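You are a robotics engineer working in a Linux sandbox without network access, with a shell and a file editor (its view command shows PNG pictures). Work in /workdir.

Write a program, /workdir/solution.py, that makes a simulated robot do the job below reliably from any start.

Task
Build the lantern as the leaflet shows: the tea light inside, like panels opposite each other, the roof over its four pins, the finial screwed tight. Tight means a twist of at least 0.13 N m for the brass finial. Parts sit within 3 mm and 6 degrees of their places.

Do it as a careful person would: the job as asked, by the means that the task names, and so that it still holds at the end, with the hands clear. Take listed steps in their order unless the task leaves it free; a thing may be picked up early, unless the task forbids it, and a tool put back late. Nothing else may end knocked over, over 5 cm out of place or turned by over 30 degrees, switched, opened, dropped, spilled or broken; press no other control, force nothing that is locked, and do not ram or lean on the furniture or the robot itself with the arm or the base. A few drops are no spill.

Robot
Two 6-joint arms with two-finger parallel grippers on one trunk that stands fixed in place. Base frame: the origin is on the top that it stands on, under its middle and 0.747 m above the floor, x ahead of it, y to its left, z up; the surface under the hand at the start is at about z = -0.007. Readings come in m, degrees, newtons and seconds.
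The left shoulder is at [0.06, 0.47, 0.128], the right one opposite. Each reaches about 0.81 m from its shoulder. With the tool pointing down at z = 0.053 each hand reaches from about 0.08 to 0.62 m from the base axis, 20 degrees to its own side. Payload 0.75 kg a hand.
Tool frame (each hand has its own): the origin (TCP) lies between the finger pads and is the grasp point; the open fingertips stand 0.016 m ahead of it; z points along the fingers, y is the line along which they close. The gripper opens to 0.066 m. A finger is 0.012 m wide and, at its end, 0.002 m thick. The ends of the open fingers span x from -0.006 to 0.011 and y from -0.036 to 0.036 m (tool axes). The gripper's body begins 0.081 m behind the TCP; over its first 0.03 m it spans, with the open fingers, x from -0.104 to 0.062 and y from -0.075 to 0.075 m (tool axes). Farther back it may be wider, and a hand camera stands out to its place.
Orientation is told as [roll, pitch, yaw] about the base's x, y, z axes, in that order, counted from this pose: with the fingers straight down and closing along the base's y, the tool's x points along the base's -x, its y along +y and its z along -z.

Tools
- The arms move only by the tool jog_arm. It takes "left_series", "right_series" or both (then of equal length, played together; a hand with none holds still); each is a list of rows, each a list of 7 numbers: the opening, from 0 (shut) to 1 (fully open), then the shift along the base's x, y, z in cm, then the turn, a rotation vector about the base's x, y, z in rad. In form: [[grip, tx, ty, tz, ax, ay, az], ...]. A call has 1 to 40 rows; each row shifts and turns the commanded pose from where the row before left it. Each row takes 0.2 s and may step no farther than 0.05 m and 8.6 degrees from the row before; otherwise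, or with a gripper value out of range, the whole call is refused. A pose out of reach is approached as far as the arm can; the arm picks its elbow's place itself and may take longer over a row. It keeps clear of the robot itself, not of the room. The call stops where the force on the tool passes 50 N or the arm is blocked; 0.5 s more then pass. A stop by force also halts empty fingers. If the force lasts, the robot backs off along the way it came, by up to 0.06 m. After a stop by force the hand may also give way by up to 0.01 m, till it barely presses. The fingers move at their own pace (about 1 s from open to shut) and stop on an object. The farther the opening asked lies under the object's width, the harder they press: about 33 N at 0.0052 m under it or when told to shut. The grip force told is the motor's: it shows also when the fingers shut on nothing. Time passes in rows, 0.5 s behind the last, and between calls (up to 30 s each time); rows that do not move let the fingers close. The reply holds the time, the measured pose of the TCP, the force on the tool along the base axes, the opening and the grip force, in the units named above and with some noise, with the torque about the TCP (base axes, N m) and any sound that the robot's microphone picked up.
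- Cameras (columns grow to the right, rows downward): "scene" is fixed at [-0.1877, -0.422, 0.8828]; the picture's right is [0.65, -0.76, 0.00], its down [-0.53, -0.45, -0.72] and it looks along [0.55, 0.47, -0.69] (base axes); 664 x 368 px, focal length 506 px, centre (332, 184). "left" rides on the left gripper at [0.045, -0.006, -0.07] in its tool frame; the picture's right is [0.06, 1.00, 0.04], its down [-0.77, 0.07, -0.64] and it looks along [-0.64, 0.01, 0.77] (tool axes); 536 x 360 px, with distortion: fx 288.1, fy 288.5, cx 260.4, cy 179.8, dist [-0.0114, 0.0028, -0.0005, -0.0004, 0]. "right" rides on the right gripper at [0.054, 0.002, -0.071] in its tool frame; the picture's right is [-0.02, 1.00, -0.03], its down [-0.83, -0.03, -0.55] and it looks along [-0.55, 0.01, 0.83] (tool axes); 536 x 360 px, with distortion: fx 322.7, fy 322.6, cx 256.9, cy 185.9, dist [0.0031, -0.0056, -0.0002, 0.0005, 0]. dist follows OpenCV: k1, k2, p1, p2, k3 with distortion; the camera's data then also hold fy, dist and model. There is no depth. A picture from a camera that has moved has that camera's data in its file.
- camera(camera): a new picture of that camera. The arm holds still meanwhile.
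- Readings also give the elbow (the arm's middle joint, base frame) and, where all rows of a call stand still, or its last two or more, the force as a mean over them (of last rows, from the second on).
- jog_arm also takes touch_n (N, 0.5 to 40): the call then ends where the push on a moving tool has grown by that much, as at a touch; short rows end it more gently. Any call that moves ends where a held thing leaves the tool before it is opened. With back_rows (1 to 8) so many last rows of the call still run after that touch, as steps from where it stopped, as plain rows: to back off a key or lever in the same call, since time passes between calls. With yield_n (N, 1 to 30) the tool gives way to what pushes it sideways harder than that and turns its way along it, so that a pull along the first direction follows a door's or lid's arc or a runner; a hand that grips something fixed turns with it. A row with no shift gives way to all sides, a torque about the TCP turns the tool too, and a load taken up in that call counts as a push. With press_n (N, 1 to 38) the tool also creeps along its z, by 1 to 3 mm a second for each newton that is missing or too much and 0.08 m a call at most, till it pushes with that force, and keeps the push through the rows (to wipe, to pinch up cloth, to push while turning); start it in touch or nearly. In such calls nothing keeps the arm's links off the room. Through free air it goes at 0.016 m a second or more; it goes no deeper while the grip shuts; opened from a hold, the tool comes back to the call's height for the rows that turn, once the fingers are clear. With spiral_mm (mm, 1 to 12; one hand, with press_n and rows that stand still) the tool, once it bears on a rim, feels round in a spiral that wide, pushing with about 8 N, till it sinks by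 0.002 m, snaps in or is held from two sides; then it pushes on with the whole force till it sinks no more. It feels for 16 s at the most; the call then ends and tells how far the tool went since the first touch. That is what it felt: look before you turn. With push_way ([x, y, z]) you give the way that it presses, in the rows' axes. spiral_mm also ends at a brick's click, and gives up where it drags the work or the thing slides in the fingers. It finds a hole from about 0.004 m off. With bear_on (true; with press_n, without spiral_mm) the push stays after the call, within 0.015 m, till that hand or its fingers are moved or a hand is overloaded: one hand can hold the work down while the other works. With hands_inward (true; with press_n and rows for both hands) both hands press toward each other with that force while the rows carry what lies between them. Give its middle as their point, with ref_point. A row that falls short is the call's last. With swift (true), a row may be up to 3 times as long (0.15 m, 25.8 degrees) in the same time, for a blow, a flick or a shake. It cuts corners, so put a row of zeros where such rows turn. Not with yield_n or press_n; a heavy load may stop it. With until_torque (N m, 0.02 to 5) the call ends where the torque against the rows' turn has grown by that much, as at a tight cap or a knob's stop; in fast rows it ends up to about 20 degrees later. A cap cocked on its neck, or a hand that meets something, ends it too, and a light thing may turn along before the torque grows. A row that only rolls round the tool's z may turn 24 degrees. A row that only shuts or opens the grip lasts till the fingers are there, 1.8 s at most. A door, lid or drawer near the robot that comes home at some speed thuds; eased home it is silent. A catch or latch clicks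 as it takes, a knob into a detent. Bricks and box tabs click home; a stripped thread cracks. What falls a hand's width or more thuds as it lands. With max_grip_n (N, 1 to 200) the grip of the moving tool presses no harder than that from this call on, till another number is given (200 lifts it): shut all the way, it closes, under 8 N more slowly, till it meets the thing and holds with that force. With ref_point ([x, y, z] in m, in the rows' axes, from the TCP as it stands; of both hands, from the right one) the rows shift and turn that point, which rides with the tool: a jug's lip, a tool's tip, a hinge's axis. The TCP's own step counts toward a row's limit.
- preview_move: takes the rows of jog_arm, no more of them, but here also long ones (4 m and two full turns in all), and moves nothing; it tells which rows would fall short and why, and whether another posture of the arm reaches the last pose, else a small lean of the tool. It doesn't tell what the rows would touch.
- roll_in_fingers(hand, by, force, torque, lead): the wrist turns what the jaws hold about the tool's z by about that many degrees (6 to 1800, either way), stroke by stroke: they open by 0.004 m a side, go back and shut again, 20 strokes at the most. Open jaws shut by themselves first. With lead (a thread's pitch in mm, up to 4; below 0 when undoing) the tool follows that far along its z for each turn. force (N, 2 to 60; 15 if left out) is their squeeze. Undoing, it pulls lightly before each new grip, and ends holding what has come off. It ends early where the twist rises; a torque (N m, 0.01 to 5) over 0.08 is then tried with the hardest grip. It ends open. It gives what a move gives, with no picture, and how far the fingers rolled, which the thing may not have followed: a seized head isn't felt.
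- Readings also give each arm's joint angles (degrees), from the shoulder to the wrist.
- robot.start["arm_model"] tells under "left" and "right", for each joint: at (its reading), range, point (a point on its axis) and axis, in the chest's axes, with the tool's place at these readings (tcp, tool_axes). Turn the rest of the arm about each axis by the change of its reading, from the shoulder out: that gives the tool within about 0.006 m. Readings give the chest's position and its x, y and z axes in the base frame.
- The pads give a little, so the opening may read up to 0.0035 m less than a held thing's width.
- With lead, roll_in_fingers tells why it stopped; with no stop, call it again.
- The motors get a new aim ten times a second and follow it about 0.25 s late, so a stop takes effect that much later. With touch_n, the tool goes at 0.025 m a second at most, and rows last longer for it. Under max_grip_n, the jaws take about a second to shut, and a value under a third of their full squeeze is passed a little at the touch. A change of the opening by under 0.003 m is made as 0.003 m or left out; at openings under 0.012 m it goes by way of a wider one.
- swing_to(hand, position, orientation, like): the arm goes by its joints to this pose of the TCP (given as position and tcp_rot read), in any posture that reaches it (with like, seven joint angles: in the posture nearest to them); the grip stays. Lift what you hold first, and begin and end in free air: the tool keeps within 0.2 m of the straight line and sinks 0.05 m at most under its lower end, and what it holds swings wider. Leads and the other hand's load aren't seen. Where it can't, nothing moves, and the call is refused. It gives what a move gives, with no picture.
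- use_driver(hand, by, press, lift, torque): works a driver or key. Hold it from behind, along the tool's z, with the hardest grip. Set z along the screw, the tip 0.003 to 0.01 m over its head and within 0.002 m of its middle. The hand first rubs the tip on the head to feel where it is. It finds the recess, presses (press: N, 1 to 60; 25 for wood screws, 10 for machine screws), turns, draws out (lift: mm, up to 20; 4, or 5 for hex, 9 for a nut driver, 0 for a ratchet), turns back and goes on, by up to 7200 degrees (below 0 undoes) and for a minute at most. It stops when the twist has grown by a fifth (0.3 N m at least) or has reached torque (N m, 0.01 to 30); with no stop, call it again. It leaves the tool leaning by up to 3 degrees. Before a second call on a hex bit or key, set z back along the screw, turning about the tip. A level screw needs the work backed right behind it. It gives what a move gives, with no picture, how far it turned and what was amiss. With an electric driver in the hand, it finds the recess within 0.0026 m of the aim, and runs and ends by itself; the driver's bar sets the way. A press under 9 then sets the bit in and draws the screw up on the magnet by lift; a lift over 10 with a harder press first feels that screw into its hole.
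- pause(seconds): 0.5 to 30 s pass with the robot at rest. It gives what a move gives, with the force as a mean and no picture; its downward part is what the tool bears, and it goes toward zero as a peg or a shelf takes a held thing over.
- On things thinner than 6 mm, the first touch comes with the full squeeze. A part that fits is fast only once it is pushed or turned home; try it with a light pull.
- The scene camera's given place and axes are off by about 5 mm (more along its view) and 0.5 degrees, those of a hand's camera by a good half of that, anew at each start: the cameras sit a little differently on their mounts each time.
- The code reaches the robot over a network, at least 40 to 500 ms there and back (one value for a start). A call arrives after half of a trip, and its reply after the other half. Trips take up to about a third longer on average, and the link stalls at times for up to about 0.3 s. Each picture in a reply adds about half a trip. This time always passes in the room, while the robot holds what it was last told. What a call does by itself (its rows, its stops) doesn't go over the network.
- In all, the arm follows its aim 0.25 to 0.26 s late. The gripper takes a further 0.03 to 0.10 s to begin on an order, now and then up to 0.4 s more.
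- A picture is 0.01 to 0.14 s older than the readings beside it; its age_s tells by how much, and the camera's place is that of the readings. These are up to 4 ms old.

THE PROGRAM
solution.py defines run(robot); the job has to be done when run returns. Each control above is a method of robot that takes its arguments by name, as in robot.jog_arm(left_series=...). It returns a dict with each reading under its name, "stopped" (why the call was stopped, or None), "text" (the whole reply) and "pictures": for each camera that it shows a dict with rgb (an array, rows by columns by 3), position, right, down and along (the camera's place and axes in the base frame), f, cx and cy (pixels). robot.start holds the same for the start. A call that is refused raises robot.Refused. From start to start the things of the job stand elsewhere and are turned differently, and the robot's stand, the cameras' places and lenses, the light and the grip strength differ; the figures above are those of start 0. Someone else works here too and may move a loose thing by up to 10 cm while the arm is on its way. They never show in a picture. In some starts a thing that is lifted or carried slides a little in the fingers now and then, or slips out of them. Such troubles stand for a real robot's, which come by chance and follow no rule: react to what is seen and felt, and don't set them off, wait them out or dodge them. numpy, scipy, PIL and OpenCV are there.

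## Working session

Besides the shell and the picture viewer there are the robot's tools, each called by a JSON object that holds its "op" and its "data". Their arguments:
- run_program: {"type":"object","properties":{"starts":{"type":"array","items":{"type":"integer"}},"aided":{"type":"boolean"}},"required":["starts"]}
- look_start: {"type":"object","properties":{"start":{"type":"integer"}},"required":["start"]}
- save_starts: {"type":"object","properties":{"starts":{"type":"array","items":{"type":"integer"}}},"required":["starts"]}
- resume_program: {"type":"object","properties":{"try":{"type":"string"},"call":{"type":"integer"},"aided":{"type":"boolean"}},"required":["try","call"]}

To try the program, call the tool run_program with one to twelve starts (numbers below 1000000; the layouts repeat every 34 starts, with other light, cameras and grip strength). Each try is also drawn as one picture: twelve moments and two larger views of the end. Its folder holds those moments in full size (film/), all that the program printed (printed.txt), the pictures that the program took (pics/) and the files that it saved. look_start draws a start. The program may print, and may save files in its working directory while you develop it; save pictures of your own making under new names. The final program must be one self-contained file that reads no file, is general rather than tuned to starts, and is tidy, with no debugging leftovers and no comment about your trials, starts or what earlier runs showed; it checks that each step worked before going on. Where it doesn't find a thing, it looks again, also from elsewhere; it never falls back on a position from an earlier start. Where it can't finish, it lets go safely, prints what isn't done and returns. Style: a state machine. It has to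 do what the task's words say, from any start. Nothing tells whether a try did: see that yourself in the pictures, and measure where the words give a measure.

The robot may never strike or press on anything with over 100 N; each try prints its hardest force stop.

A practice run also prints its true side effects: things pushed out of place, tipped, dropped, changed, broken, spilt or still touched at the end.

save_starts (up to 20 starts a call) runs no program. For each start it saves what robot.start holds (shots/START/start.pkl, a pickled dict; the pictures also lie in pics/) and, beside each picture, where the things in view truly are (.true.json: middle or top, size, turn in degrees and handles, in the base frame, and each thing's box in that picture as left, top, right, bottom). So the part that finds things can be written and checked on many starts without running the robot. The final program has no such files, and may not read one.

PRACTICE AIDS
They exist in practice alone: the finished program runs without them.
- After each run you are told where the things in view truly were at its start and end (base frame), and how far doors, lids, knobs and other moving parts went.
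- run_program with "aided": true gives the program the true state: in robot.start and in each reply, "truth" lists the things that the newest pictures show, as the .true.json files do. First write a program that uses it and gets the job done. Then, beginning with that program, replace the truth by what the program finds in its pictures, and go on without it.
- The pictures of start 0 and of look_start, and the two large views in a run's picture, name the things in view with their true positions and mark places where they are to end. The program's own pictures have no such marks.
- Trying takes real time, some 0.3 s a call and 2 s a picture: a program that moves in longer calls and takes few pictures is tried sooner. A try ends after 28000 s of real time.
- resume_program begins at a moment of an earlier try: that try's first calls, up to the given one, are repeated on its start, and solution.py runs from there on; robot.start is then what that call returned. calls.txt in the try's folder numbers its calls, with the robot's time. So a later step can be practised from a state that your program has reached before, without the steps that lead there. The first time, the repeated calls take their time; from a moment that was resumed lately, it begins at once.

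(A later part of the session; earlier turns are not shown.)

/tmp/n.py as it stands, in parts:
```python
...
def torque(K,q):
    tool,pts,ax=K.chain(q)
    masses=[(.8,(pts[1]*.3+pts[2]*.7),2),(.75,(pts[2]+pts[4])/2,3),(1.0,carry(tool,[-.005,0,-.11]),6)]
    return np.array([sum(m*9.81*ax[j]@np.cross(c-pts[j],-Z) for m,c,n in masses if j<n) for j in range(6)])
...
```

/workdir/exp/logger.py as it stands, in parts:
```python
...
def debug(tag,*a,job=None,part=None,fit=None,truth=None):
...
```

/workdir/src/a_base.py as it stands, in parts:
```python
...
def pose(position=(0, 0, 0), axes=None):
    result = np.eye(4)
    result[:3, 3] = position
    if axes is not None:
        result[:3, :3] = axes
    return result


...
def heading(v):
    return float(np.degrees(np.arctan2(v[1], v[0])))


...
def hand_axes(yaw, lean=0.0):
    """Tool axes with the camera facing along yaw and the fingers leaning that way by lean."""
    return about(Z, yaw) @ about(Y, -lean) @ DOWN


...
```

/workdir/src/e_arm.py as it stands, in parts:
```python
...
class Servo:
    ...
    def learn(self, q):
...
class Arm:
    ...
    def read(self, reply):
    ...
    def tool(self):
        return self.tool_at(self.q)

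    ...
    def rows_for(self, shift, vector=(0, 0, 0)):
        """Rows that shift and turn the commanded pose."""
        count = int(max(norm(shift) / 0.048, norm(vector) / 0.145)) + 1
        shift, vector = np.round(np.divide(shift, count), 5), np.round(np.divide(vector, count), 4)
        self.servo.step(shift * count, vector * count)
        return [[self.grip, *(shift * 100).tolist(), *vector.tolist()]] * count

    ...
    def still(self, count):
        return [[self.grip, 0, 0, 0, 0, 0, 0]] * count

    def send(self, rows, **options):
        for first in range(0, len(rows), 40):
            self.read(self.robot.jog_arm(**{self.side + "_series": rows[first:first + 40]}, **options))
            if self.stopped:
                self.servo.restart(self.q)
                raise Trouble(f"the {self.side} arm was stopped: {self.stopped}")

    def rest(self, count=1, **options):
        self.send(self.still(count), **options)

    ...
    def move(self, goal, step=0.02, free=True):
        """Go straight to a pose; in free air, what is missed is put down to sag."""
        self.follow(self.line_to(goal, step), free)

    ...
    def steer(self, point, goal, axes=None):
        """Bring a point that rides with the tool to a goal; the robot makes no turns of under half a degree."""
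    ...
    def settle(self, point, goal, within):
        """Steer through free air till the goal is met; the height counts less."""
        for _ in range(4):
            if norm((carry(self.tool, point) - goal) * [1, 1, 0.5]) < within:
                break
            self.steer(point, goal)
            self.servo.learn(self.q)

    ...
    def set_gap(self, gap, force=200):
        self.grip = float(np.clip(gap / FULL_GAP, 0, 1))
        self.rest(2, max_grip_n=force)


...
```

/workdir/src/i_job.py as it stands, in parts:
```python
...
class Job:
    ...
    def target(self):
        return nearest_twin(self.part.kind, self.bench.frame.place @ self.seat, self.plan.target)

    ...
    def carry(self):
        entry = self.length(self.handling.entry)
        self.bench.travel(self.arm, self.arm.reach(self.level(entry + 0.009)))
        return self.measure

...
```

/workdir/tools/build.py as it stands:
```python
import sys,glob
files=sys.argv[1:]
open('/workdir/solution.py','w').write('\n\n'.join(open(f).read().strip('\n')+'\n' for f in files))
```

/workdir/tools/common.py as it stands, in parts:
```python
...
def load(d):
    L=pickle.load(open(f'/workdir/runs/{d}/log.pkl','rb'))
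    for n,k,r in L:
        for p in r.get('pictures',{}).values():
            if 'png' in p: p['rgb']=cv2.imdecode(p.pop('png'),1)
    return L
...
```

```bash
cd /workdir && cat src/c_parts.py src/f_world.py exp/e9.py exp/logger.py tools/resume.py
```

```text
# ------------------------------------------------------------------- parts
# Measures in mm, for a frame that is 116 mm wide; all parts are scaled with the frame.

FLOOR, POST_TOP, PIN_TOP, PIN, SLOT = 14.5, 113.0, 122.8, 49.0, 47.07
PANEL_HALF, PANEL_TOP = 43.55, 97.3
LIGHT_RADIUS, LIGHT_TOP = 18.6, 16.6
ROOF_HALF, BLOCK_HALF, BLOCK_FOOT, BLOCK_TOP, STUD_TOP = 61.8, 17.4, 11.3, 31.9, 42.0
FINIAL_RADIUS = 13.4


def frame_shape():
    shape = Shape("wood", 3.0)
    outer, inner, near, far, deep = 54.38, 39.7, 45.02, 49.12, 44.38
    shape.prism(square(58), -1.5, FLOOR)
    shape.solid(square(58), -1.5, FLOOR)
    shape.prism(circle(25.47, 40), FLOOR, 19.3, foot=False)
    shape.prism(circle(19.88, 40)[::-1], FLOOR, 19.3, foot=False)
    post = [(outer, inner), (outer, outer), (inner, outer), (inner, far), (deep, far), (deep, deep), (far, deep), (far, inner)]
    for outline in quarters(post) + quarters(box(inner, near, inner, near)):
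        shape.prism(outline, FLOOR, POST_TOP)
    for outline in quarters(box(inner, outer, inner, outer)):
        shape.solid(outline, FLOOR, POST_TOP)
    for centre in quarters((PIN, PIN)):
        shape.lathe([(3.14, POST_TOP), (2.9, POST_TOP + 4), (1.6, PIN_TOP)], centre, 8, creases=(0, 2))
        shape.solid(circle(2.2, 8, centre), POST_TOP, PIN_TOP - 1)
    for outline in quarters([(69.8, 38.2), (69.8, 69.8), (38.2, 69.8), (38.2, 57), (57, 57), (57, 38.2)]):
        shape.prism(outline, -1.5, 7.6)
    for outline in quarters(box(38.2, 69.8, 38.2, 69.8)):
        shape.solid(outline, -1.5, 7.6)
    return shape


def panel_shape(stuff, half_cut):
    """An upright panel, x along its width; half_cut is one side of its cut-out, from the top down."""
    shape = Shape(stuff, dark_rim=True)
    outline = box(-PANEL_HALF, PANEL_HALF, 0, PANEL_TOP)
    shape.prism(outline, -1.87, 1.87)
    cut = half_cut + [(-x, z) for x, z in half_cut[::-1] if x]
    shape.prism(cut, -1.87, 1.87)
    shape.windows = [np.array([(x, z, side) for x, z in cut]) * MM for side in (-1.87, 1.87)]
    shape.solid(outline, -1.87, 1.87)
    return shape.moved(pose(axes=about(X, 90)))


def roof_shape():
    shape = Shape("roof", 3.0, dark_rim=True)
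    for half, low, high in ((ROOF_HALF, 0.5, 5.6), (38.2, 5.6, BLOCK_FOOT), (BLOCK_HALF, BLOCK_FOOT, BLOCK_TOP)):
        shape.prism(square(half), low, high)
        shape.solid(square(half), low, high)
    for centre in quarters((PIN, PIN)):
        shape.prism(circle(3.27, 12, centre)[::-1], 0.5, 5.6)
    shape.prism(circle(2.4, 12), BLOCK_TOP, STUD_TOP)
    shape.solid(circle(2.3), BLOCK_TOP, STUD_TOP)
    return shape


def light_shape():
    shape = Shape("light", 2.0)
    shape.prism(circle(LIGHT_RADIUS, 48), 0.5, LIGHT_TOP)
    shape.lathe([(3.0, 18.1), (4.2, 22.3), (2.6, 31.4), (0.4, 35.4)], sides=12)
    shape.solid(circle(LIGHT_RADIUS), 0, LIGHT_TOP)
    shape.solid(circle(2.6), LIGHT_TOP, 33)
    return shape


def finial_shape():
    shape = Shape("brass", 1.5)
    shape.lathe([(FINIAL_RADIUS, 0.3), (FINIAL_RADIUS, 12.9), (10.6, 17.1), (5.0, 20.1), (7.15, 25.0),
                 (5.4, 30.1), (0.3, 34.7)], creases=[0])
    shape.prism(circle(3, 12)[::-1], 0, 8)
    for radius, low, high in ((FINIAL_RADIUS, 0, 12.9), (10.6, 12.9, 17.1), (5.0, 17.1, 30.1), (6.2, 22.6, 27.5)):
        shape.solid(circle(radius), low, high)
    return shape


FRAME = frame_shape()
SHAPES = {
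    "tea light": light_shape(),
    "fir": panel_shape("fir", [(0, 83.5), (13.3, 61.2), (7.5, 61.2), (20.2, 44.3), (13, 44.3), (26.2, 26.7),
                               (3.8, 26.7), (3.8, 17.7)]),
    "star": panel_shape("star", [(0, 79.7), (7.5, 60.2), (27.3, 59.1), (12.2, 45.6), (17, 25.2), (0, 36.6)]),
    "roof": roof_shape(),
    "finial": finial_shape(),
}


def panel_stances(stuff):
    return [(np.eye(4), [(stuff, height) for height in (0.02, 0.07, 0.08, 0.087)], range(0, 180, 5))]


# The ways in which a part can rest: its pose on the ground, what shows at which height, the turns to try.
STANCES = {
    "roof": [(np.eye(4), [("roof", 0.004), ("star", 0.009)], range(0, 90, 5))],
    "star": panel_stances("star"),
    "fir": panel_stances("fir"),
    "finial": [(pose((-0.012, 0, 0.013), about(Y, 90)), [("brass", 0.013)], range(0, 360, 15)),
               (pose((-0.012, 0, 0.017), about(Y, 114)), [("brass", 0.011)], range(0, 360, 15)),
               (np.eye(4), [("brass", 0.008), ("brass", 0.024)], [0])],
    "tea light": [(np.eye(4), [("white", 0.014), ("wood", 0.024)], [0])],
}
# ------------------------------------------------------------------- world

MAT, MAT_HEIGHT = np.array([143, 375]), 8.5


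def ball_grid(xs, ys, zs, radius):
    return [(x, y, z, radius) for x, y, z in itertools.product(xs, ys, zs)]


def finger_balls():
    balls = ball_grid((-15, 0, 17), [16], [-47], 12) + ball_grid((-10, 10), [16], [-64], 12)
    for share in (0.02, 0.1, 0.2, 0.33, 0.5, 0.72, 1.0):
        radius = 1 + 8.5 * share
        xs = np.linspace(-1.8 - 19 * share + radius, 8 + 10 * share - radius, 3)
        balls += ball_grid(xs, [1 + 13.5 * share], [16.2 - 51 * share], radius)
    return np.array(balls) * MM


FINGER_BALLS = finger_balls()
HAND_BALLS = MM * np.array(ball_grid((-6, 6), np.linspace(-64, 64, 9), [-86], 13.5)
                           + ball_grid((-23, 15), np.linspace(-70, 70, 9), [-96], 7)
                           + ball_grid((-92, -70), (-8, 8), [-114], 20)
                           + [(-48, 0, -124, 14), (54, 0, -83, 15), (32, 0, -86, 7),
                              (-10, 0, -120, 32), (-8, 0, -160, 38), (0, 0, -200, 40)])


def hand_balls(gap):
    """Centres and radii of balls that fill the hand, in the tool's axes."""
    finger = FINGER_BALLS + [0, gap / 2, 0, 0]
    return np.vstack([finger, finger * [1, -1, 1, 1], HAND_BALLS])


def carry_balls(place, balls):
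    return np.c_[carry(place, balls[:, :3]), balls[:, 3]]


def link_balls(arm, q):
    points = arm.model.chain(q)[1]
    centres = np.vstack([np.linspace(points[1], points[2], 6), np.linspace(points[2], points[4], 7)[1:]])
    return np.c_[centres, np.full(len(centres), 0.045)]


def arm_balls(arm, q):
    return np.vstack([carry_balls(arm.tool_at(q), hand_balls(arm.gap)), link_balls(arm, q)])


class Thing:
    """Something on the table or in a hand."""

    def __init__(self, kind, shape, place):
        self.kind, self.shape, self.place = kind, shape, place
        self.built = False

    @property
    def middle(self):
        corners = np.vstack(self.shape.corners)
        return carry(self.place, (corners.min(0) + corners.max(0)) / 2)

    @property
    def planes(self):
        return carry_planes(self.place, self.shape.planes)


class Room:
    """What one arm has to keep clear of just now."""

    def __init__(self, arm, other, things, loose=()):
        self.arm = arm
        self.planes = np.concatenate([thing.planes for thing in things if thing is not arm.load])
        self.halos = np.reshape([halo(thing).planes for thing in loose], (-1, 10, 4))
        self.balls = np.vstack([arm_balls(other, q) for q in [other.q, *other.claims]]) if other else np.zeros((0, 4))
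        self.body = hand_balls(arm.gap)
        if arm.load:
            cloud = carry(arm.hold, arm.load.shape.cloud())
            self.body = np.vstack([self.body, np.c_[cloud, np.zeros(len(cloud))]])

    def around(self, balls):
        """The least free space round some balls; the other arm gets an extra berth."""
        apart = cdist(self.balls[:, :3], balls[:, :3]) - self.balls[:, 3:] - 0.015
        return float((np.minimum(distances(self.planes, balls[:, :3]).min(0), apart.min(0, initial=1.0)) - balls[:, 3]).min())

    def clearance(self, q, gap=None):
        """The free space round the arm in a posture: from what is known, and from where loose things might be."""
        body = self.body if gap is None else hand_balls(gap)
        balls = np.vstack([carry_balls(self.arm.tool_at(q), body), link_balls(self.arm, q)[3:]])
        return np.array([self.around(balls), (distances(self.halos, balls[:, :3]) - balls[:, 3]).min(initial=1.0)])

    def raised(self, q, height):
        """A posture with the same tool axes, higher up and as much nearer the shoulder as that takes."""
        tool = self.arm.tool_at(q)
        inward = unit((self.arm.model.shoulder - tool[:3, 3]) * [1, 1, 0])
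        for pull in np.arange(0, 0.2, 0.02):
            found = self.arm.joints_for(shifted(tool, height * Z + pull * inward))
            if found is not None:
                return found
        return q

    def detours(self, start, goal):
        yield []
        for height in (0.05, 0.11):
            yield [self.raised((start + goal) / 2, height)]
            yield [self.raised(start, height), self.raised(goal, height)]
        for height in (0.04, 0.1):
            yield [self.raised(start, height), self.raised((start + goal) / 2, 0.16), self.raised(goal, height)]
            yield [self.raised(start, height), self.arm.home, self.raised(goal, height)]
        chance = np.random.default_rng(0)
        for _ in range(30):
            middle = self.raised((start + goal + self.arm.home) / 3 + chance.normal(0, 0.3, 6), 0.05)
            if self.arm.model.margin(middle) > 3 and middle[4] > 0.3 and middle[2] > 0.4:
                yield [self.raised(start, chance.uniform(0, 0.1)), middle, self.raised(goal, chance.uniform(0, 0.1))]

    def route(self, goal, berth=0.03):
        """Postures that lead to a goal, with the full berth except near ends that have less; or None."""
        start = self.arm.q
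        ends = np.array([self.clearance(start), self.clearance(goal)])
        best, chosen = -0.4 * np.clip(ends[:, 0].min(), 0.005, berth), None
        for vias in self.detours(start, goal):
            path = self.arm.through([start, *vias, goal], 0.015)
            spare = np.inf
            for k, q in enumerate(path):
                needed = (ends - 0.004 + np.outer([k + 1, len(path) - 1 - k], [0.002, 0.004])).min(0, initial=berth)
                spare = min(spare, *((self.clearance(q) - needed) * [1, 0.01]))
                if spare < best:
                    break
            if spare > best:
                best, chosen = spare, [start, *vias, goal]
            if best >= 0:
                break
        return chosen


def block(outline, low, high, place=np.eye(4)):
    shape = Shape(None)
    shape.solid(outline, low, high)
    return Thing("fixture", shape, place)


def trunk():
    return [block(circle(65), -50, 40), block(circle(40, centre=(-10, 0)), -50, 900)]


def unseen_table():
    """Everything that might stand on the table, as one block, and the leaflet behind it."""
    return [block(box(120, 900, -1200, 1200), -50, 135), block(box(-400, 900, -1200, 1200), -50, 10),
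            block(box(520, 900, -1200, 400), -50, 275)]


def stands(board, scale):
    return [block((box(-10, 10, -52, 52) + middle) * scale, 0, 11, board)
            for middle in itertools.product((-53, 72), (168, 302))]


def furniture(board, scale):
    """The table, the mat, the leaflet and the neighbouring job, placed from the frame."""
    upright = board @ pose(axes=about(X, 90))
    return [block(box(-900, 900, -1500, 1500), -60, -MAT_HEIGHT, board),
            block(square(1) * MAT * scale, -MAT_HEIGHT, 0, board),
            block([(152, -9), (400, -9), (400, 270), (262, 270)], -330, 285, upright),
            block([(110, -9), (400, -9), (400, 270), (220, 270)], 500, 1200, upright),
            block(box(-30, 200, -1200, -415), -9, 100, board),
            block(box(-170, 200, -1200, -415), -9, 40, board),
            block(box(400, 900, -1500, 1500), -9, 1500, board)]


def halo(thing):
    """The space into which someone may have moved a loose thing."""
    corners = carry(thing.place, np.vstack(thing.shape.corners)) / MM
    (x0, y0, _), (x1, y1, top) = corners.min(0) - 90, corners.max(0) + [90, 90, -12]
    return block(box(x0, x1, y0, y1), -300, top)

def _tighten(self):
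    a=self.arm; R=a.robot
    a.set_gap(0); a.rest(4); debug('hard',a.torque*100,np.degrees(a.q[5]),truth=a)
    for k in range(30):
        a.send(a.rows_for((0,0,0),np.radians(1.5)*a.servo.command[:3,2])+a.still(3)); r=[x for x in R.log if x[0]!='note'][-1][2]
        debug('t',a.torque[2],R.pause(seconds=1)[a.side+'_wrist_torque'][2],np.degrees(a.q[5]),r.get('sound',''),[t['yaw'] for t in r['truth'] if t['name']=='lantern board'],truth=a)
Job.tighten=_tighten
def _fix(self):
    B=self.bench; B.parts[1].place=B.frame.place@seats_of('roof',B.scale)[0]; assert B.parts[1].kind=='roof'
    return self.sink
Job.fix=_fix; FIRST='fix'


import pickle, time as _time, traceback
class Logger:
    def __init__(s, robot):
        s.base = 0; s._r = robot; s.start = robot.start; s.Refused = robot.Refused
        s.log = [('start', {}, s._slim(robot.start))]
    def _slim(s, r):
        r = dict(r)
        r['pictures'] = {k: {**{a: b for a, b in v.items() if a != 'rgb'}, 'png': cv2.imencode('.png', v['rgb'])[1]} for k, v in r.get('pictures', {}).items()}
        return r
    def note(s, tag, **k): s.log.append(('note', dict(tag=tag, **k), {}))
    def __getattr__(s, n):
        f = getattr(s._r, n)
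        def g(**k):
            r = f(**k); s.log.append((n, k, r)); return r
        return g
    def save(s):
        pickle.dump([s.log[0]] + [(n, k, s._slim(r)) for n, k, r in s.log[1:]], open('log.pkl', 'wb'))
np.set_printoptions(precision=1,suppress=True,linewidth=170)
_DBG=[]
def _fmt(a):
    if isinstance(a,(float,np.floating)): return '%.2f'%a
    if isinstance(a,np.ndarray): return '['+' '.join('%.1f'%v for v in a.ravel())+']'
    return str(a)
def debug(tag,*a,job=None,part=None,fit=None,truth=None):
    r=_DBG[0]; extra={}
    if truth:
        T={t['name']:t for t in [x for x in r.log if x[0]!='note'][-1][2].get('truth',[])}
        a+=tuple(x for n in('brass finial','lantern roof') if n in T for x in(np.array(T[n]['centre'])*1000,'%.0f/%d'%(T[n]['yaw'],T[n]['tilt'])))
    if job:
        _DBG[1:]=[job]; B=job.bench
        if a[0]=='survey' and not hasattr(B,'noted'): B.noted=1; r.note('calib',errors=[x.errors for x in B.arms],mounts=[x.mount for x in B.arms],board=B.board,scale=B.scale)
        extra['snap']=dict(state=a[0],parts=[(p.kind,p.place,p.built) for p in B.parts],part=B.parts.index(job.part) if job.part in B.parts else None,seat=job.seat,
            plan=job.plan and tuple(job.plan._replace(arm=job.plan.arm.side)),board=getattr(B,'board',None),scale=B.scale,
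            arms=[{**{k:copy.copy(getattr(x,k)) for k in ('errors','mount','grip','hold')},'sv':{k:copy.copy(v) for k,v in x.servo.__dict__.items() if k!='model'},'load':bool(x.load)} for x in B.arms])
    calls=[x for x in r.log[1:] if x[0]!='note']; line=' '.join(map(_fmt,(tag,*a)))
    if job: line+=' %s call %d t %.0f'%(job.part.kind if job.part else '',len(calls)+r.base,([0]+[x[2]['time'] for x in calls if 'time' in x[2]])[-1])
    if fit: extra['fit']=dict(kind=part.kind,seen=[(v.picture.told,v.seen) for v in fit.views],place=fit.place)
    r.note('dbg',line=line,**extra); open('debug.txt','a').write(line+'\n')
_run = run
def run(robot):
    r = Logger(robot)
    _DBG[:]=[r]
    try: _run(r)
    except Exception: open('debug.txt','a').write(traceback.format_exc()); print(traceback.format_exc()[-200:])
    finally: r.save()
"""resume.py run call [extra.py ...]: dev build that restores the job at the state that began after that call"""
import pickle,sys,base64,subprocess,glob
L=pickle.load(open(f'/workdir/runs/{sys.argv[1]}/log.pkl','rb')); c=0; snap=None
for n,k,r in L:
    c+=n not in('note','start')
    if n=='note' and k['tag']=='resumed': c=k['call']
    if n=='note' and 'snap' in k and c==int(sys.argv[2]) and snap is None: snap=k['snap']
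print(snap['state'])
first={k:v for k,v in L[0][2].items() if k not in('truth','text','pictures')}
first['pictures']={s:{k:v for k,v in L[0][2]['pictures'][s].items()} for s in('left','right')}
blob=base64.b64encode(pickle.dumps((snap,first,int(sys.argv[2])))).decode()
open('/tmp/_resume.py','w').write(f'''
import pickle,base64
_snap,_first,_call=pickle.loads(base64.b64decode("{blob}"))
def _restore(job):
    B,S=job.bench,_snap
    B.board,B.scale=S['board'],S['scale']; B.furnish()
    B.frame.place=S['parts'][0][1]
    for k,p,b in S['parts'][1:]:
        B.parts.append(Thing(k,B.shapes[k],p)); B.parts[-1].built=b
    B.fixtures=trunk()+furniture(B.board,B.scale)
    job.part=None if S['part'] is None else B.parts[S['part']]; job.seat=S['seat']
    job.plan=S['plan'] and Plan(*S['plan'])._replace(arm=getattr(B,S['plan'][1]))
    for a,d in zip(B.arms,S['arms']):
        a.__dict__.update(d); a.servo.__dict__.update(d.get('sv') or {{k:d[k] for k in('command','aim','lead')}}); a.load=job.part if d['load'] else None; a.read(B.robot.now)
    B.robot.note('calib',errors=[x.errors for x in B.arms],mounts=[x.mount for x in B.arms],board=B.board,scale=B.scale); B.noted=1
    return getattr(job,globals().get('FIRST',S['state']))
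def run(robot):
    for p in _first['pictures'].values(): p['rgb']=cv2.imdecode(p.pop('png'),1)
    robot.now,robot.start=robot.start,_first; robot.log[0]=('start',{{}},robot._slim(_first)); robot.note('resumed',call=_call); robot.base=_call
    if 'left_position' not in robot.now: robot.now=robot.pause(seconds=0.5)
    Job.calibrate=_restore
    Job(robot).run()
''')
subprocess.run(['python3','tools/build.py',*sorted(glob.glob('src/*.py')),*sys.argv[3:],'/tmp/_resume.py','exp/logger.py'],cwd='/workdir')
```

```bash
cd /workdir && grep -nE '^(def|class) |^    def ' src/a_base.py src/b_vision.py src/d_fingers.py src/f2_search.py | cut -c1-170; cat tools/dbg.sh; sed -n 1,40p tools/ed.py; ls exp tools
```

```text
src/a_base.py:19:def turn(vector):
src/a_base.py:24:def turn_of(matrix):
src/a_base.py:29:def about(axis, degrees):
src/a_base.py:33:def pose(position=(0, 0, 0), axes=None):
src/a_base.py:41:def inverse(p):
src/a_base.py:45:def carry(p, points):
src/a_base.py:50:def shifted(p, shift):
src/a_base.py:54:def gap_between(a, b):
src/a_base.py:59:def stepped(p, shift, vector):
src/a_base.py:63:def unit(v):
src/a_base.py:67:def norm(v):
src/a_base.py:71:def wrap(degrees, period=360.0):
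src/a_base.py:75:def heading(v):
src/a_base.py:79:def angle_about(axis, a, b):
src/a_base.py:84:def hand_axes(yaw, lean=0.0):
src/a_base.py:91:class Kinematics:
src/a_base.py:96:    def __init__(self, start, side):
src/a_base.py:110:    def chain(self, q):
src/a_base.py:120:    def forward(self, q):
src/a_base.py:123:    def jacobian(self, q):
src/a_base.py:127:    def slack(self, tool):
src/a_base.py:131:    def solve(self, tool):
src/a_base.py:152:    def polish(self, q, tool):
src/a_base.py:159:    def weight_torques(self, q):
src/a_base.py:166:    def margin(self, q):
src/a_base.py:171:def read_pose(reply, side):
src/a_base.py:176:def read_joints(reply, side):
src/b_vision.py:3:def ramp(value, low, high):
src/b_vision.py:7:def lookup(image, uv):
src/b_vision.py:13:class Picture:
src/b_vision.py:16:    def __init__(self, data):
src/b_vision.py:28:    def project(self, points):
src/b_vision.py:37:    def rays(self, uv):
src/b_vision.py:44:    def holds(self, uv):
src/b_vision.py:47:    def shows(self, uv):
src/b_vision.py:52:    def paint(self, canvas, points, value):
src/b_vision.py:58:    def hide(self, balls):
src/b_vision.py:67:    def cover(self, things):
src/b_vision.py:75:    def likeness(self, stuff):
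src/b_vision.py:82:def colour_maps(rgb):
src/b_vision.py:102:class Shape:
src/b_vision.py:105:    def __init__(self, stuff, spacing=2.5, dark_rim=False):
src/b_vision.py:112:    def edge(self, a, b, normal, other, smooth=False):
src/b_vision.py:119:    def prism(self, outline, low, high, foot=True):
src/b_vision.py:130:    def lathe(self, profile, centre=(0, 0), sides=32, creases=()):
src/b_vision.py:151:    def solid(self, outline, low, high):
src/b_vision.py:160:    def moved(self, place, scale=1.0):
src/b_vision.py:170:    def cloud(self):
src/b_vision.py:179:    def hides(self, eye, points, short=0.0006):
src/b_vision.py:190:    def mask(self, picture, place):
src/b_vision.py:202:    def visible(self, picture, place, others=()):
src/b_vision.py:217:def carry_planes(place, planes):
src/b_vision.py:222:def distances(planes, points):
src/b_vision.py:227:def box(x0, x1, y0, y1):
src/b_vision.py:231:def square(half):
src/b_vision.py:235:def circle(radius, sides=8, centre=(0, 0)):
src/b_vision.py:240:def quarters(outline):
src/b_vision.py:246:def across(picture, points, ways):
src/b_vision.py:253:def find_edges(image, uv, normals, reach, falling=False):
src/b_vision.py:270:def twist(step):
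src/b_vision.py:274:def twist_of(p):
src/b_vision.py:278:def edge_jacobian(picture, place, points, normals):
src/b_vision.py:286:def spread_of(metres, degrees):
src/b_vision.py:290:def spread_in(place, spread):
src/b_vision.py:297:def level_spread(place, metres, degrees):
src/b_vision.py:302:class View:
src/b_vision.py:305:    def __init__(self, picture, shape, place, others):
src/b_vision.py:312:    def slide(self, reach, spins=(0,)):
src/b_vision.py:332:    def choose(self):
src/b_vision.py:336:    def match(self, reach, by_colour):
src/b_vision.py:351:    def weigh(self, tolerance):
src/b_vision.py:362:class Fit:
src/b_vision.py:365:    def __init__(self, shape, guess, spread, pictures, others=()):
src/b_vision.py:371:    def count(self):
src/b_vision.py:375:    def support(self):
src/b_vision.py:378:    def slide(self, reach, spins=(0,)):
src/b_vision.py:383:    def hug(self, reaches=(10, 7, 5, 3)):
src/b_vision.py:388:    def sharpen(self, reaches=(3, 2, 1.5)):
src/b_vision.py:392:    def draw_on(self, reaches, by_colour):
src/b_vision.py:402:    def adjust(self, views, tolerance):
src/b_vision.py:421:def best_fit(shape, guess, spread, pictures, others):
src/d_fingers.py:13:def finger_points(sign, gap):
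src/d_fingers.py:17:def finger_edges(gap):
src/d_fingers.py:27:def mask_fingers(picture, mount, gap, margin=4):
src/d_fingers.py:36:def fit_mount(views, told):
src/f2_search.py:6:def grid(half_x, half_y):
src/f2_search.py:11:def evidence(pictures, covers, stuff, points):
src/f2_search.py:24:def section(shape, place, height):
src/f2_search.py:33:def likely_places(shape, stance, pictures, covers, ground, count):
#!/bin/bash
for d in "$@"; do echo "== $d"; grep -v '^ \|^Traceback' /workdir/runs/$d/debug.txt; grep '^  File' /workdir/runs/$d/debug.txt | sed 's/.*line //' | tr '\n' ';'; echo; done
def sub(path,a,b):
    path='/workdir/'+path; s=open(path).read(); assert s.count(a)==1,(path,a,s.count(a)); open(path,'w').write(s.replace(a,b))
def span(path,a,b,new):
    """replace from marker a up to (not including) marker b (None = end)"""
    path='/workdir/'+path; s=open(path).read(); i=s.index(a); j=len(s) if b is None else s.index(b,i+1); open(path,'w').write(s[:i]+new+s[j:])
exp:
e1.py
e2.py
e3.py
e4.py
e5.py
e9.py
logger.py

tools:
build.py
calls.py
common.py
dbg.sh
ed.py
lay.py
mont.py
moves.py
parts_param.py
pics.py
plantest.py
resume.py
track.py
```

```bash
cd /workdir && cat runs/025_start3/debug.txt | grep -v '^state\|^anchor' | cut -c1-190 | sed -n '20,75p'
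```

```text
turned [-1.6 0.6 -0.8] 0.06 [349.0 41.0 165.0] 130/1 [349.0 40.0 133.0] -87/1
finial 0.64 232 [0.0 -0.1 4.8 2.1 3.1 1.7]
grip [1.4 -0.5 1.5] 25.70 [349.0 39.0 164.0] 130/0 [349.0 39.0 132.0] -87/0
turned [0.1 0.7 1.3] 0.00 [349.0 41.0 163.0] -126/1 [349.0 40.0 132.0] -87/1
finial 0.73 229 [0.1 -0.1 4.1 2.7 3.1 -1.4]
grip [-0.3 0.5 -3.4] 25.70 [348.0 40.0 163.0] -125/0 [348.0 40.0 132.0] -87/0
turned [-0.7 -0.6 -3.7] 0.06 [348.0 39.0 163.0] -20/0 [348.0 39.0 132.0] -88/0
finial 0.68 229 [0.1 -0.1 3.4 3.2 1.5 -10.6]
grip [-0.6 -0.3 -0.7] 25.70 [348.0 40.0 162.0] -20/0 [348.0 40.0 132.0] -88/0
turned [-0.5 0.8 -1.1] 0.01 [348.0 41.0 162.0] 84/0 [348.0 40.0 132.0] -88/0
finial 0.66 229 [0.0 -0.1 2.7 3.2 2.4 6.3]
grip [1.2 0.8 -1.2] 25.40 [348.0 40.0 162.0] 84/0 [348.0 40.0 132.0] -87/0
stop the left arm was stopped: stopped in row 32 (left hand): the held thing left the tool; the commanded pose is now the measured one [0.1 0.2 0.0] [337.0 38.0 164.0] -51/4 [339.0 38.0 135.
hard [-13.0 -6.0 1.0] -106.29 [337.0 40.0 165.0] -51/4 [339.0 40.0 135.0] -87/4
t 0.01 0.02 -107.46  [-88.0] [336.0 39.0 165.0] -51/4 [338.0 40.0 135.0] -87/4
t 0.04 0.02 -108.89  [-88.0] [336.0 40.0 165.0] -51/4 [338.0 40.0 135.0] -87/4
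t 0.03 0.06 -110.53  [-88.0] [336.0 40.0 165.0] -51/4 [338.0 40.0 135.0] -87/4
t 0.03 0.04 -112.23  [-88.0] [336.0 39.0 165.0] -51/4 [338.0 39.0 135.0] -87/4
t 0.03 0.04 -113.50  [-88.0] [336.0 39.0 165.0] -51/4 [338.0 39.0 135.0] -87/4
t 0.03 0.04 -115.21  [-88.0] [336.0 39.0 164.0] -51/4 [338.0 40.0 135.0] -87/4
t 0.04 0.02 -116.99  [-88.0] [337.0 39.0 164.0] -51/4 [338.0 40.0 135.0] -87/4
t 0.04 0.04 -118.10  [-88.0] [336.0 39.0 164.0] -51/4 [338.0 40.0 135.0] -87/4
t 0.01 0.06 -119.81  [-88.0] [336.0 39.0 164.0] -51/4 [338.0 40.0 135.0] -87/4
t 0.02 0.06 -121.20  [-88.0] [336.0 39.0 164.0] -51/4 [338.0 40.0 135.0] -87/4
t 0.02 0.05 -122.79  [-88.0] [336.0 39.0 164.0] -51/4 [338.0 40.0 135.0] -87/4
t 0.07 0.04 -124.00  [-88.0] [336.0 40.0 164.0] -51/4 [338.0 40.0 135.0] -87/4
t 0.01 0.08 -125.69  [-88.0] [336.0 40.0 164.0] -51/4 [338.0 40.0 135.0] -87/4
t 0.05 0.05 -127.40  [-88.0] [336.0 40.0 164.0] -51/4 [338.0 40.0 135.0] -87/4
t 0.04 0.01 -128.52  [-88.0] [336.0 40.0 165.0] -51/4 [338.0 40.0 135.0] -87/4
t 0.04 0.04 -130.18  [-88.0] [336.0 40.0 165.0] -51/4 [338.0 40.0 135.0] -87/4
t 0.06 0.04 -131.66  [-88.0] [336.0 40.0 165.0] -51/4 [338.0 40.0 135.0] -87/4
t 0.01 0.02 -133.32  [-88.0] [336.0 40.0 165.0] -51/4 [338.0 40.0 135.0] -87/4
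t 0.07 0.05 -134.88  [-88.0] [335.0 40.0 165.0] -51/4 [337.0 40.0 135.0] -87/4
t 0.09 0.04 -136.38  [-88.0] [335.0 40.0 165.0] -51/4 [337.0 40.0 135.0] -87/4
t 0.06 0.04 -137.80  [-88.0] [335.0 40.0 165.0] -51/4 [337.0 40.0 135.0] -87/4
t 0.01 0.01 -139.21  [-88.0] [335.0 40.0 165.0] -51/4 [337.0 40.0 135.0] -87/4
t 0.07 0.01 -141.02  [-88.0] [335.0 40.0 165.0] -51/4 [337.0 40.0 135.0] -87/4
t 0.04 -0.01 -142.29  [-88.0] [335.0 40.0 165.0] -51/4 [337.0 40.0 135.0] -87/4
t 0.05 0.08 -143.79  [-88.0] [336.0 40.0 164.0] -51/4 [338.0 40.0 135.0] -87/4
t 0.06 0.06 -145.51  [-88.0] [335.0 40.0 165.0] -51/4 [337.0 40.0 135.0] -87/4
t 0.07 0.06 -146.81  [-88.0] [335.0 40.0 165.0] -51/4 [337.0 40.0 135.0] -87/4
t 0.02 -0.02 -148.41  [-88.0] [336.0 40.0 164.0] -51/4 [338.0 40.0 135.0] -87/4
t 0.03 0.07 -149.90  [-88.0] [335.0 40.0 165.0] -51/4 [337.0 40.0 135.0] -87/4
t 0.03 0.03 -151.49  [-88.0] [335.0 40.0 165.0] -51/4 [337.0 40.0 135.0] -87/4
```

```bash
cd /workdir && grep '^state' runs/025_start3/debug.txt | tail -5; tail -3 runs/025_start3/calls.txt | cut -c1-200; sed -n 84,90p src/a_base.py; sed -n 1,26p src/d_fingers.py
```

```text
state wind_back finial call 605 t 1074
state screw finial call 608 t 1082
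state wind_back finial call 613 t 1098
state screw finial call 616 t 1106
state _tighten finial call 620 t 1121
680 1215.4 s pause
681 1216.8 s jog_arm
682 1218.5 s pause
def hand_axes(yaw, lean=0.0):
    """Tool axes with the camera facing along yaw and the fingers leaning that way by lean."""
    return about(Z, yaw) @ about(Y, -lean) @ DOWN


# -------------------------------------------------------------- kinematics

# ----------------------------------------------------------------- fingers

FINGERS = {
    -1: np.array([[26, -45, -42], [26, -2, -42], [18.17, -23.76, -33.89], [8.26, -1.63, 15.83],
                  [7.98, -0.06, 16.26], [-1.72, 0.02, 16.1], [-20.7, -5.36, -35.91]]),
    1: np.array([[26, 45, -42], [26, 2, -42], [17.9, 23.93, -33.7], [8.02, 1.87, 16.04],
                 [7.99, -0.03, 16.13], [-1.83, -0.06, 16.15], [-20.77, 5.18, -35.83]]),
}
FINGER_EDGES = [(2, 3, np.linspace(0.3, 0.97, 24)), (4, 5, np.linspace(0.15, 0.85, 8)),
                (5, 6, np.linspace(0.04, 0.9, 24))]


def finger_points(sign, gap):
    return FINGERS[sign] * MM + sign * gap / 2 * Y


def finger_edges(gap):
    """Points on both fingers' outlines in the tool's axes, and directions that keep the finger on one side."""
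    points, ways = [], []
    for sign, (i, j, shares) in itertools.product(FINGERS, FINGER_EDGES):
        corners = finger_points(sign, gap)
        points.append(corners[i] + np.outer(shares, corners[j] - corners[i]))
        ways.append(np.tile(-sign * unit(corners[j] - corners[i]), (len(shares), 1)))
    return np.vstack(points), np.vstack(ways)
```

```bash
cd /workdir && cat > exp/e10.py <<'EOF'

def _screw(self):
    arm=a=self.arm; R=a.robot
    top=self.target()[:3,3]
    def grip(axes,x,force):
        point=np.array([x,0,0.0162]); goal=top+0.004*Z
        arm.set_gap(0.04)
        arm.move(pose(goal+0.008*Z,axes)@pose(-point),0.03)
        arm.steer(point,goal+0.002*Z,axes); arm.servo.learn(arm.q); arm.settle(point,goal,0.0006)
        arm.set_gap(0,force)
        debug('grip',(carry(arm.tool,point)-goal)*1000,arm.gap*1000,a.torque[2],truth=arm)
    def last(): return [x for x in R.log if x[0]!='note'][-1][2]
    grip(self.stroke[0],0.001,15)
    try:
        a.send([r for k in range(40) for r in a.rows_for((0,0,0),np.radians(5)*a.servo.command[:3,2])],until_torque=0.06)
    except Trouble as t: debug('stop',t)
    debug('end',a.torque[2],np.degrees(a.q[5]),last().get('sound',''),truth=a)
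    for k in range(3): a.rest(); debug('r',a.torque[2])
    grip(hand_axes(heading(-a.tool[:3,0])+60),0.003,200)
    a.rest(3)
    for k in range(16):
        a.send(a.rows_for((0,0,0),np.radians(1.0)*a.servo.command[:3,2])+a.still(1)); r=last(); T=[a.torque[2]]
        for j in range(3): a.rest(); T.append(a.torque[2])
        debug('t',np.array(T)*100,np.degrees(a.q[5]),r.get('sound',''),[t['yaw'] for t in r['truth'] if t['name']=='lantern board'],truth=a)
Job.screw=_screw
EOF
python3 tools/resume.py 025_start3 616 exp/e10.py
```

```text
screw
```

{"op": "resume_program", "data": {"try": "025_start3", "call": 616, "aided": true}}

```text
start 3: the program ran to its end; ended at 1106 s after 0 calls; force stops 0; side effects: the hand isn't clear of lantern roof; picture: runs/026_start3/film.png
truly, at the start (base frame, m): battery tea light middle [0.265, -0.081, 0.017], turned 128.0 degrees; fir panel middle [0.298, 0.327, 0.047], turned 98.0 degrees; fir panel middle [0.406, 0.338, 0.047], turned 92.0 degrees; star panel middle [0.399, 0.203, 0.047], turned 91.0 degrees; star panel middle [0.286, 0.203, 0.047], turned 92.0 degrees; lantern roof middle [0.383, -0.205, 0.02], turned -12.0 degrees; brass finial middle [0.272, -0.233, 0.012], turned 128.0 degrees; lantern frame middle [0.346, 0.036, 0.06], turned -88.0 degrees; lantern board middle [0.346, 0.036, 0.0], turned -88.0 degrees; lantern leaflet middle [0.613, 0.057, 0.123], turned -90.0 degrees; beeswax candle middle [0.477, -0.435, 0.045], turned -101.0 degrees
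truly, at the end (base frame, m): fir panel middle [0.394, 0.042, 0.062], turned 92.0 degrees; fir panel middle [0.302, 0.038, 0.062], turned 92.0 degrees; star panel middle [0.35, -0.007, 0.062], turned -178.0 degrees; star panel middle [0.346, 0.086, 0.062], turned -178.0 degrees; lantern roof middle [0.348, 0.04, 0.132], turned -88.0 degrees; brass finial middle [0.348, 0.04, 0.162], turned 84.0 degrees; lantern frame middle [0.348, 0.039, 0.06], turned -88.0 degrees; lantern board middle [0.348, 0.039, 0.0], turned -88.0 degrees; brass candle cup middle [0.245, -0.469, 0.018], turned -10.0 degrees; brass candle cup middle [0.325, -0.464, 0.015], turned -66.0 degrees; lantern leaflet middle [0.613, 0.057, 0.123], turned -90.0 degrees; beeswax candle middle [0.409, -0.497, 0.045], turned -95.0 degrees; beeswax candle middle [0.477, -0.435, 0.045], turned -101.0 degrees; brass candle cup middle [0.385, -0.547, 0.015], turned -51.0 degrees; beeswax candle middle [0.479, -0.489, 0.045], turned -105.0 degrees; beeswax candle middle [0.48, -0.618, 0.045], turned -87.0 degrees
ion.py", line 1664, in run
    state = state()
  File "solution.py", line 1948, in _screw
    grip(self.stroke[0],0.001,15)
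         ^^^^^^^^^^^
AttributeError: 'Job' object has no attribute 'stroke'
```

```bash
cd /workdir && sed -i 's/grip(self.stroke\[0\],/grip(hand_axes(heading(-a.tool[:3,0])),/' exp/e10.py && python3 tools/resume.py 025_start3 616 exp/e10.py
```

```text
screw
```

{"op": "resume_program", "data": {"try": "025_start3", "call": 616, "aided": true}}

```text
start 3: the program ran to its end; ended at 1193 s after 80 calls; force stops 0; side effects: lantern finial is still touched; picture: runs/027_start3/film.png
truly, at the start (base frame, m): battery tea light middle [0.265, -0.081, 0.017], turned 128.0 degrees; fir panel middle [0.298, 0.327, 0.047], turned 98.0 degrees; fir panel middle [0.406, 0.338, 0.047], turned 92.0 degrees; star panel middle [0.399, 0.203, 0.047], turned 91.0 degrees; star panel middle [0.286, 0.203, 0.047], turned 92.0 degrees; lantern roof middle [0.383, -0.205, 0.02], turned -12.0 degrees; brass finial middle [0.272, -0.233, 0.012], turned 128.0 degrees; lantern frame middle [0.346, 0.036, 0.06], turned -88.0 degrees; lantern board middle [0.346, 0.036, 0.0], turned -88.0 degrees; lantern leaflet middle [0.613, 0.057, 0.123], turned -90.0 degrees; beeswax candle middle [0.477, -0.435, 0.045], turned -101.0 degrees
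truly, at the end (base frame, m): fir panel middle [0.394, 0.041, 0.062], turned 92.0 degrees; fir panel middle [0.302, 0.038, 0.062], turned 92.0 degrees; star panel middle [0.349, -0.007, 0.062], turned -178.0 degrees; star panel middle [0.346, 0.085, 0.062], turned -178.0 degrees; lantern roof middle [0.348, 0.039, 0.132], turned -89.0 degrees; brass finial middle [0.348, 0.039, 0.161], turned -52.0 degrees; lantern frame middle [0.348, 0.039, 0.06], turned -88.0 degrees; lantern board middle [0.348, 0.039, 0.0], turned -88.0 degrees; brass candle cup middle [0.245, -0.469, 0.018], turned -10.0 degrees; lantern leaflet middle [0.613, 0.057, 0.123], turned -90.0 degrees; brass candle cup middle [0.325, -0.464, 0.015], turned -66.0 degrees; beeswax candle middle [0.409, -0.497, 0.045], turned -95.0 degrees; beeswax candle middle [0.477, -0.435, 0.045], turned -101.0 degrees; brass candle cup middle [0.385, -0.547, 0.015], turned -51.0 degrees; beeswax candle middle [0.479, -0.489, 0.045], turned -105.0 degrees; beeswax candle middle [0.48, -0.618, 0.045], turned -87.0 degrees
```

```bash
cd /workdir && tools/dbg.sh 027_start3 | cut -c1-250
```

```text
== 027_start3
state _restore  call 616 t 0
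state _screw finial call 616 t 0
grip [0.1 0.2 -0.4] 25.40 0.06 [347.0 40.0 162.0] 84/0 [347.0 40.0 132.0] -87/0
stop the left arm was stopped: stopped in row 26 (left hand): the torque grew by the amount asked; the commanded pose is now the measured one
end -0.11 4.82  [347.0 42.0 162.0] -40/1 [347.0 41.0 132.0] -87/1
r -0.14
r -0.14
r -0.10
grip [0.8 -0.7 2.5] 25.10 -0.01 [348.0 39.0 161.0] -40/0 [348.0 39.0 132.0] -87/0
t [11.0 8.0 7.0 7.0] 64.92  [-88.0] [348.0 39.0 161.0] -40/0 [348.0 39.0 132.0] -88/0
t [7.0 11.0 8.0 9.0] 63.71  [-88.0] [348.0 39.0 161.0] -41/0 [348.0 39.0 132.0] -88/0
t [17.0 13.0 16.0 17.0] 62.74  [-88.0] [348.0 39.0 161.0] -42/0 [348.0 39.0 132.0] -89/0
t [17.0 15.0 13.0 13.0] 62.09  [-88.0] [348.0 39.0 161.0] -43/0 [348.0 39.0 132.0] -89/0
t [12.0 16.0 19.0 14.0] 60.89  [-88.0] [348.0 39.0 161.0] -44/0 [348.0 39.0 132.0] -89/0
t [14.0 16.0 14.0 12.0] 59.59  [-88.0] [348.0 39.0 161.0] -45/0 [348.0 39.0 132.0] -89/0
t [13.0 14.0 17.0 17.0] 58.94  [-88.0] [348.0 39.0 161.0] -46/0 [348.0 39.0 132.0] -89/0
t [18.0 17.0 16.0 16.0] 57.79  [-88.0] [348.0 39.0 161.0] -47/0 [348.0 39.0 132.0] -89/0
t [19.0 17.0 16.0 18.0] 56.99  [-88.0] [348.0 39.0 161.0] -48/0 [348.0 39.0 132.0] -89/0
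t [16.0 14.0 14.0 14.0] 55.79  [-88.0] [348.0 39.0 161.0] -49/0 [348.0 39.0 132.0] -89/0
t [19.0 15.0 17.0 16.0] 55.00  [-88.0] [348.0 39.0 161.0] -50/0 [348.0 39.0 132.0] -89/0
t [17.0 15.0 17.0 17.0] 53.90  [-88.0] [348.0 39.0 161.0] -51/0 [348.0 39.0 132.0] -89/0
t [18.0 15.0 18.0 17.0] 52.80  [-88.0] [348.0 39.0 161.0] -52/0 [348.0 39.0 132.0] -89/0
t [32.0 31.0 33.0 31.0] 52.40  [-88.0] [348.0 39.0 161.0] -52/0 [348.0 39.0 132.0] -89/0
t [40.0 33.0 34.0 37.0] 51.40  [-88.0] [348.0 39.0 161.0] -52/0 [348.0 39.0 132.0] -89/0
t [32.0 35.0 32.0 35.0] 50.41  [-88.0] [348.0 39.0 161.0] -52/0 [348.0 39.0 132.0] -89/0
```

```bash
cd /workdir && python3 -c "
import pickle
L=[x for x in pickle.load(open('runs/027_start3/log.pkl','rb')) if x[0]!='note']
r=L[-1][2]; print([k for k in r]); print(r['text'][:900]); print([t for t in r['truth'] if 'finial' in t['name']])
print({k for x in L for k in x[2]}-set(r))
print([ (i,l) for i,x in enumerate(L) for l in x[2].get('text','').split('\n') if 'ound' in l or 'crack' in l or 'click' in l])
"
```

```text
['stopped', 'text', 'time', 'left_position', 'left_tcp_rot', 'left_wrist_force', 'left_mean force', 'left_wrist_torque', 'left_finger_gap', 'left_grasp_force', 'left_joint angles', 'left_elbow', 'right_position', 'right_tcp_rot', 'right_wrist_force', 'right_mean force', 'right_wrist_torque', 'right_finger_gap', 'right_grasp_force', 'right_joint angles', 'right_elbow', "left joints allow a turn about the tool's z of", 'chest position', 'chest axes', 'truth', 'pictures']
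time: 1192.9
left_position: [0.3518, 0.0333, 0.1651]
left_tcp_rot: [0.1, -2.4, -6.4]
left_wrist_force: [-2.2, 2.5, -1.0]
left_mean force: [-1.74, 2.42, 0.19]
left_wrist_torque: [0.08, 0.1, 0.35]
left_finger_gap: 0.0248
left_grasp_force: 33.4
left_joint angles: [57.0, 35.1, 0.0, 50.1, -1.9, 93.4, 50.4]
left_elbow: [0.181, 0.2849, 0.339]
right_position: [0.27, -0.4203, 0.276]
right_tcp_rot: [0.7, -10.8, 14.2]
right_wrist_force: [1.3, 0.8, 1.0]
right_mean force: [0.92, 0.83, 1.13]
right_wrist_torque: [-0.03, 0.01, -0.04]
right_finger_gap: 0.04
right_grasp_force: 0.0
right_joint angles: [12.3, -33.4, 0.0, 111.7, 1.0, 90.9, -1.9]
right_elbow: [-0.053, -0.4949, 0.4111]
left joints allow a turn about the tool's z of: [220.0, -120.0]
chest position: [0.0001, -0.0002, 0.128]
chest axes: [[1.0, 0.0, 0.0], [0.0, 1.0, 0.0], [0.0, 0.0, 1.0]]
[{'name': 'brass finial', 'centre': [0.348, 0.039, 0.161], 'size': [0.026, 0.026, 0.035], 'yaw': -52.0, 'tilt': 0, 'foot_top_z': [0.144, 0.179]}]
{'arm_model', 'stopped in row 26 (left hand)'}
[]
```

```bash
cd /workdir && python3 - <<'EOF'
s=open('exp/e10.py').read()
s=s.replace("for k in range(16):","for k in range(22):").replace("np.radians(1.0)","np.radians(2.0)").replace("for j in range(3)","for j in range(2)")
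open('exp/e10.py','w').write(s)
EOF
python3 tools/resume.py 025_start3 616 exp/e10.py
```

```text
screw
```

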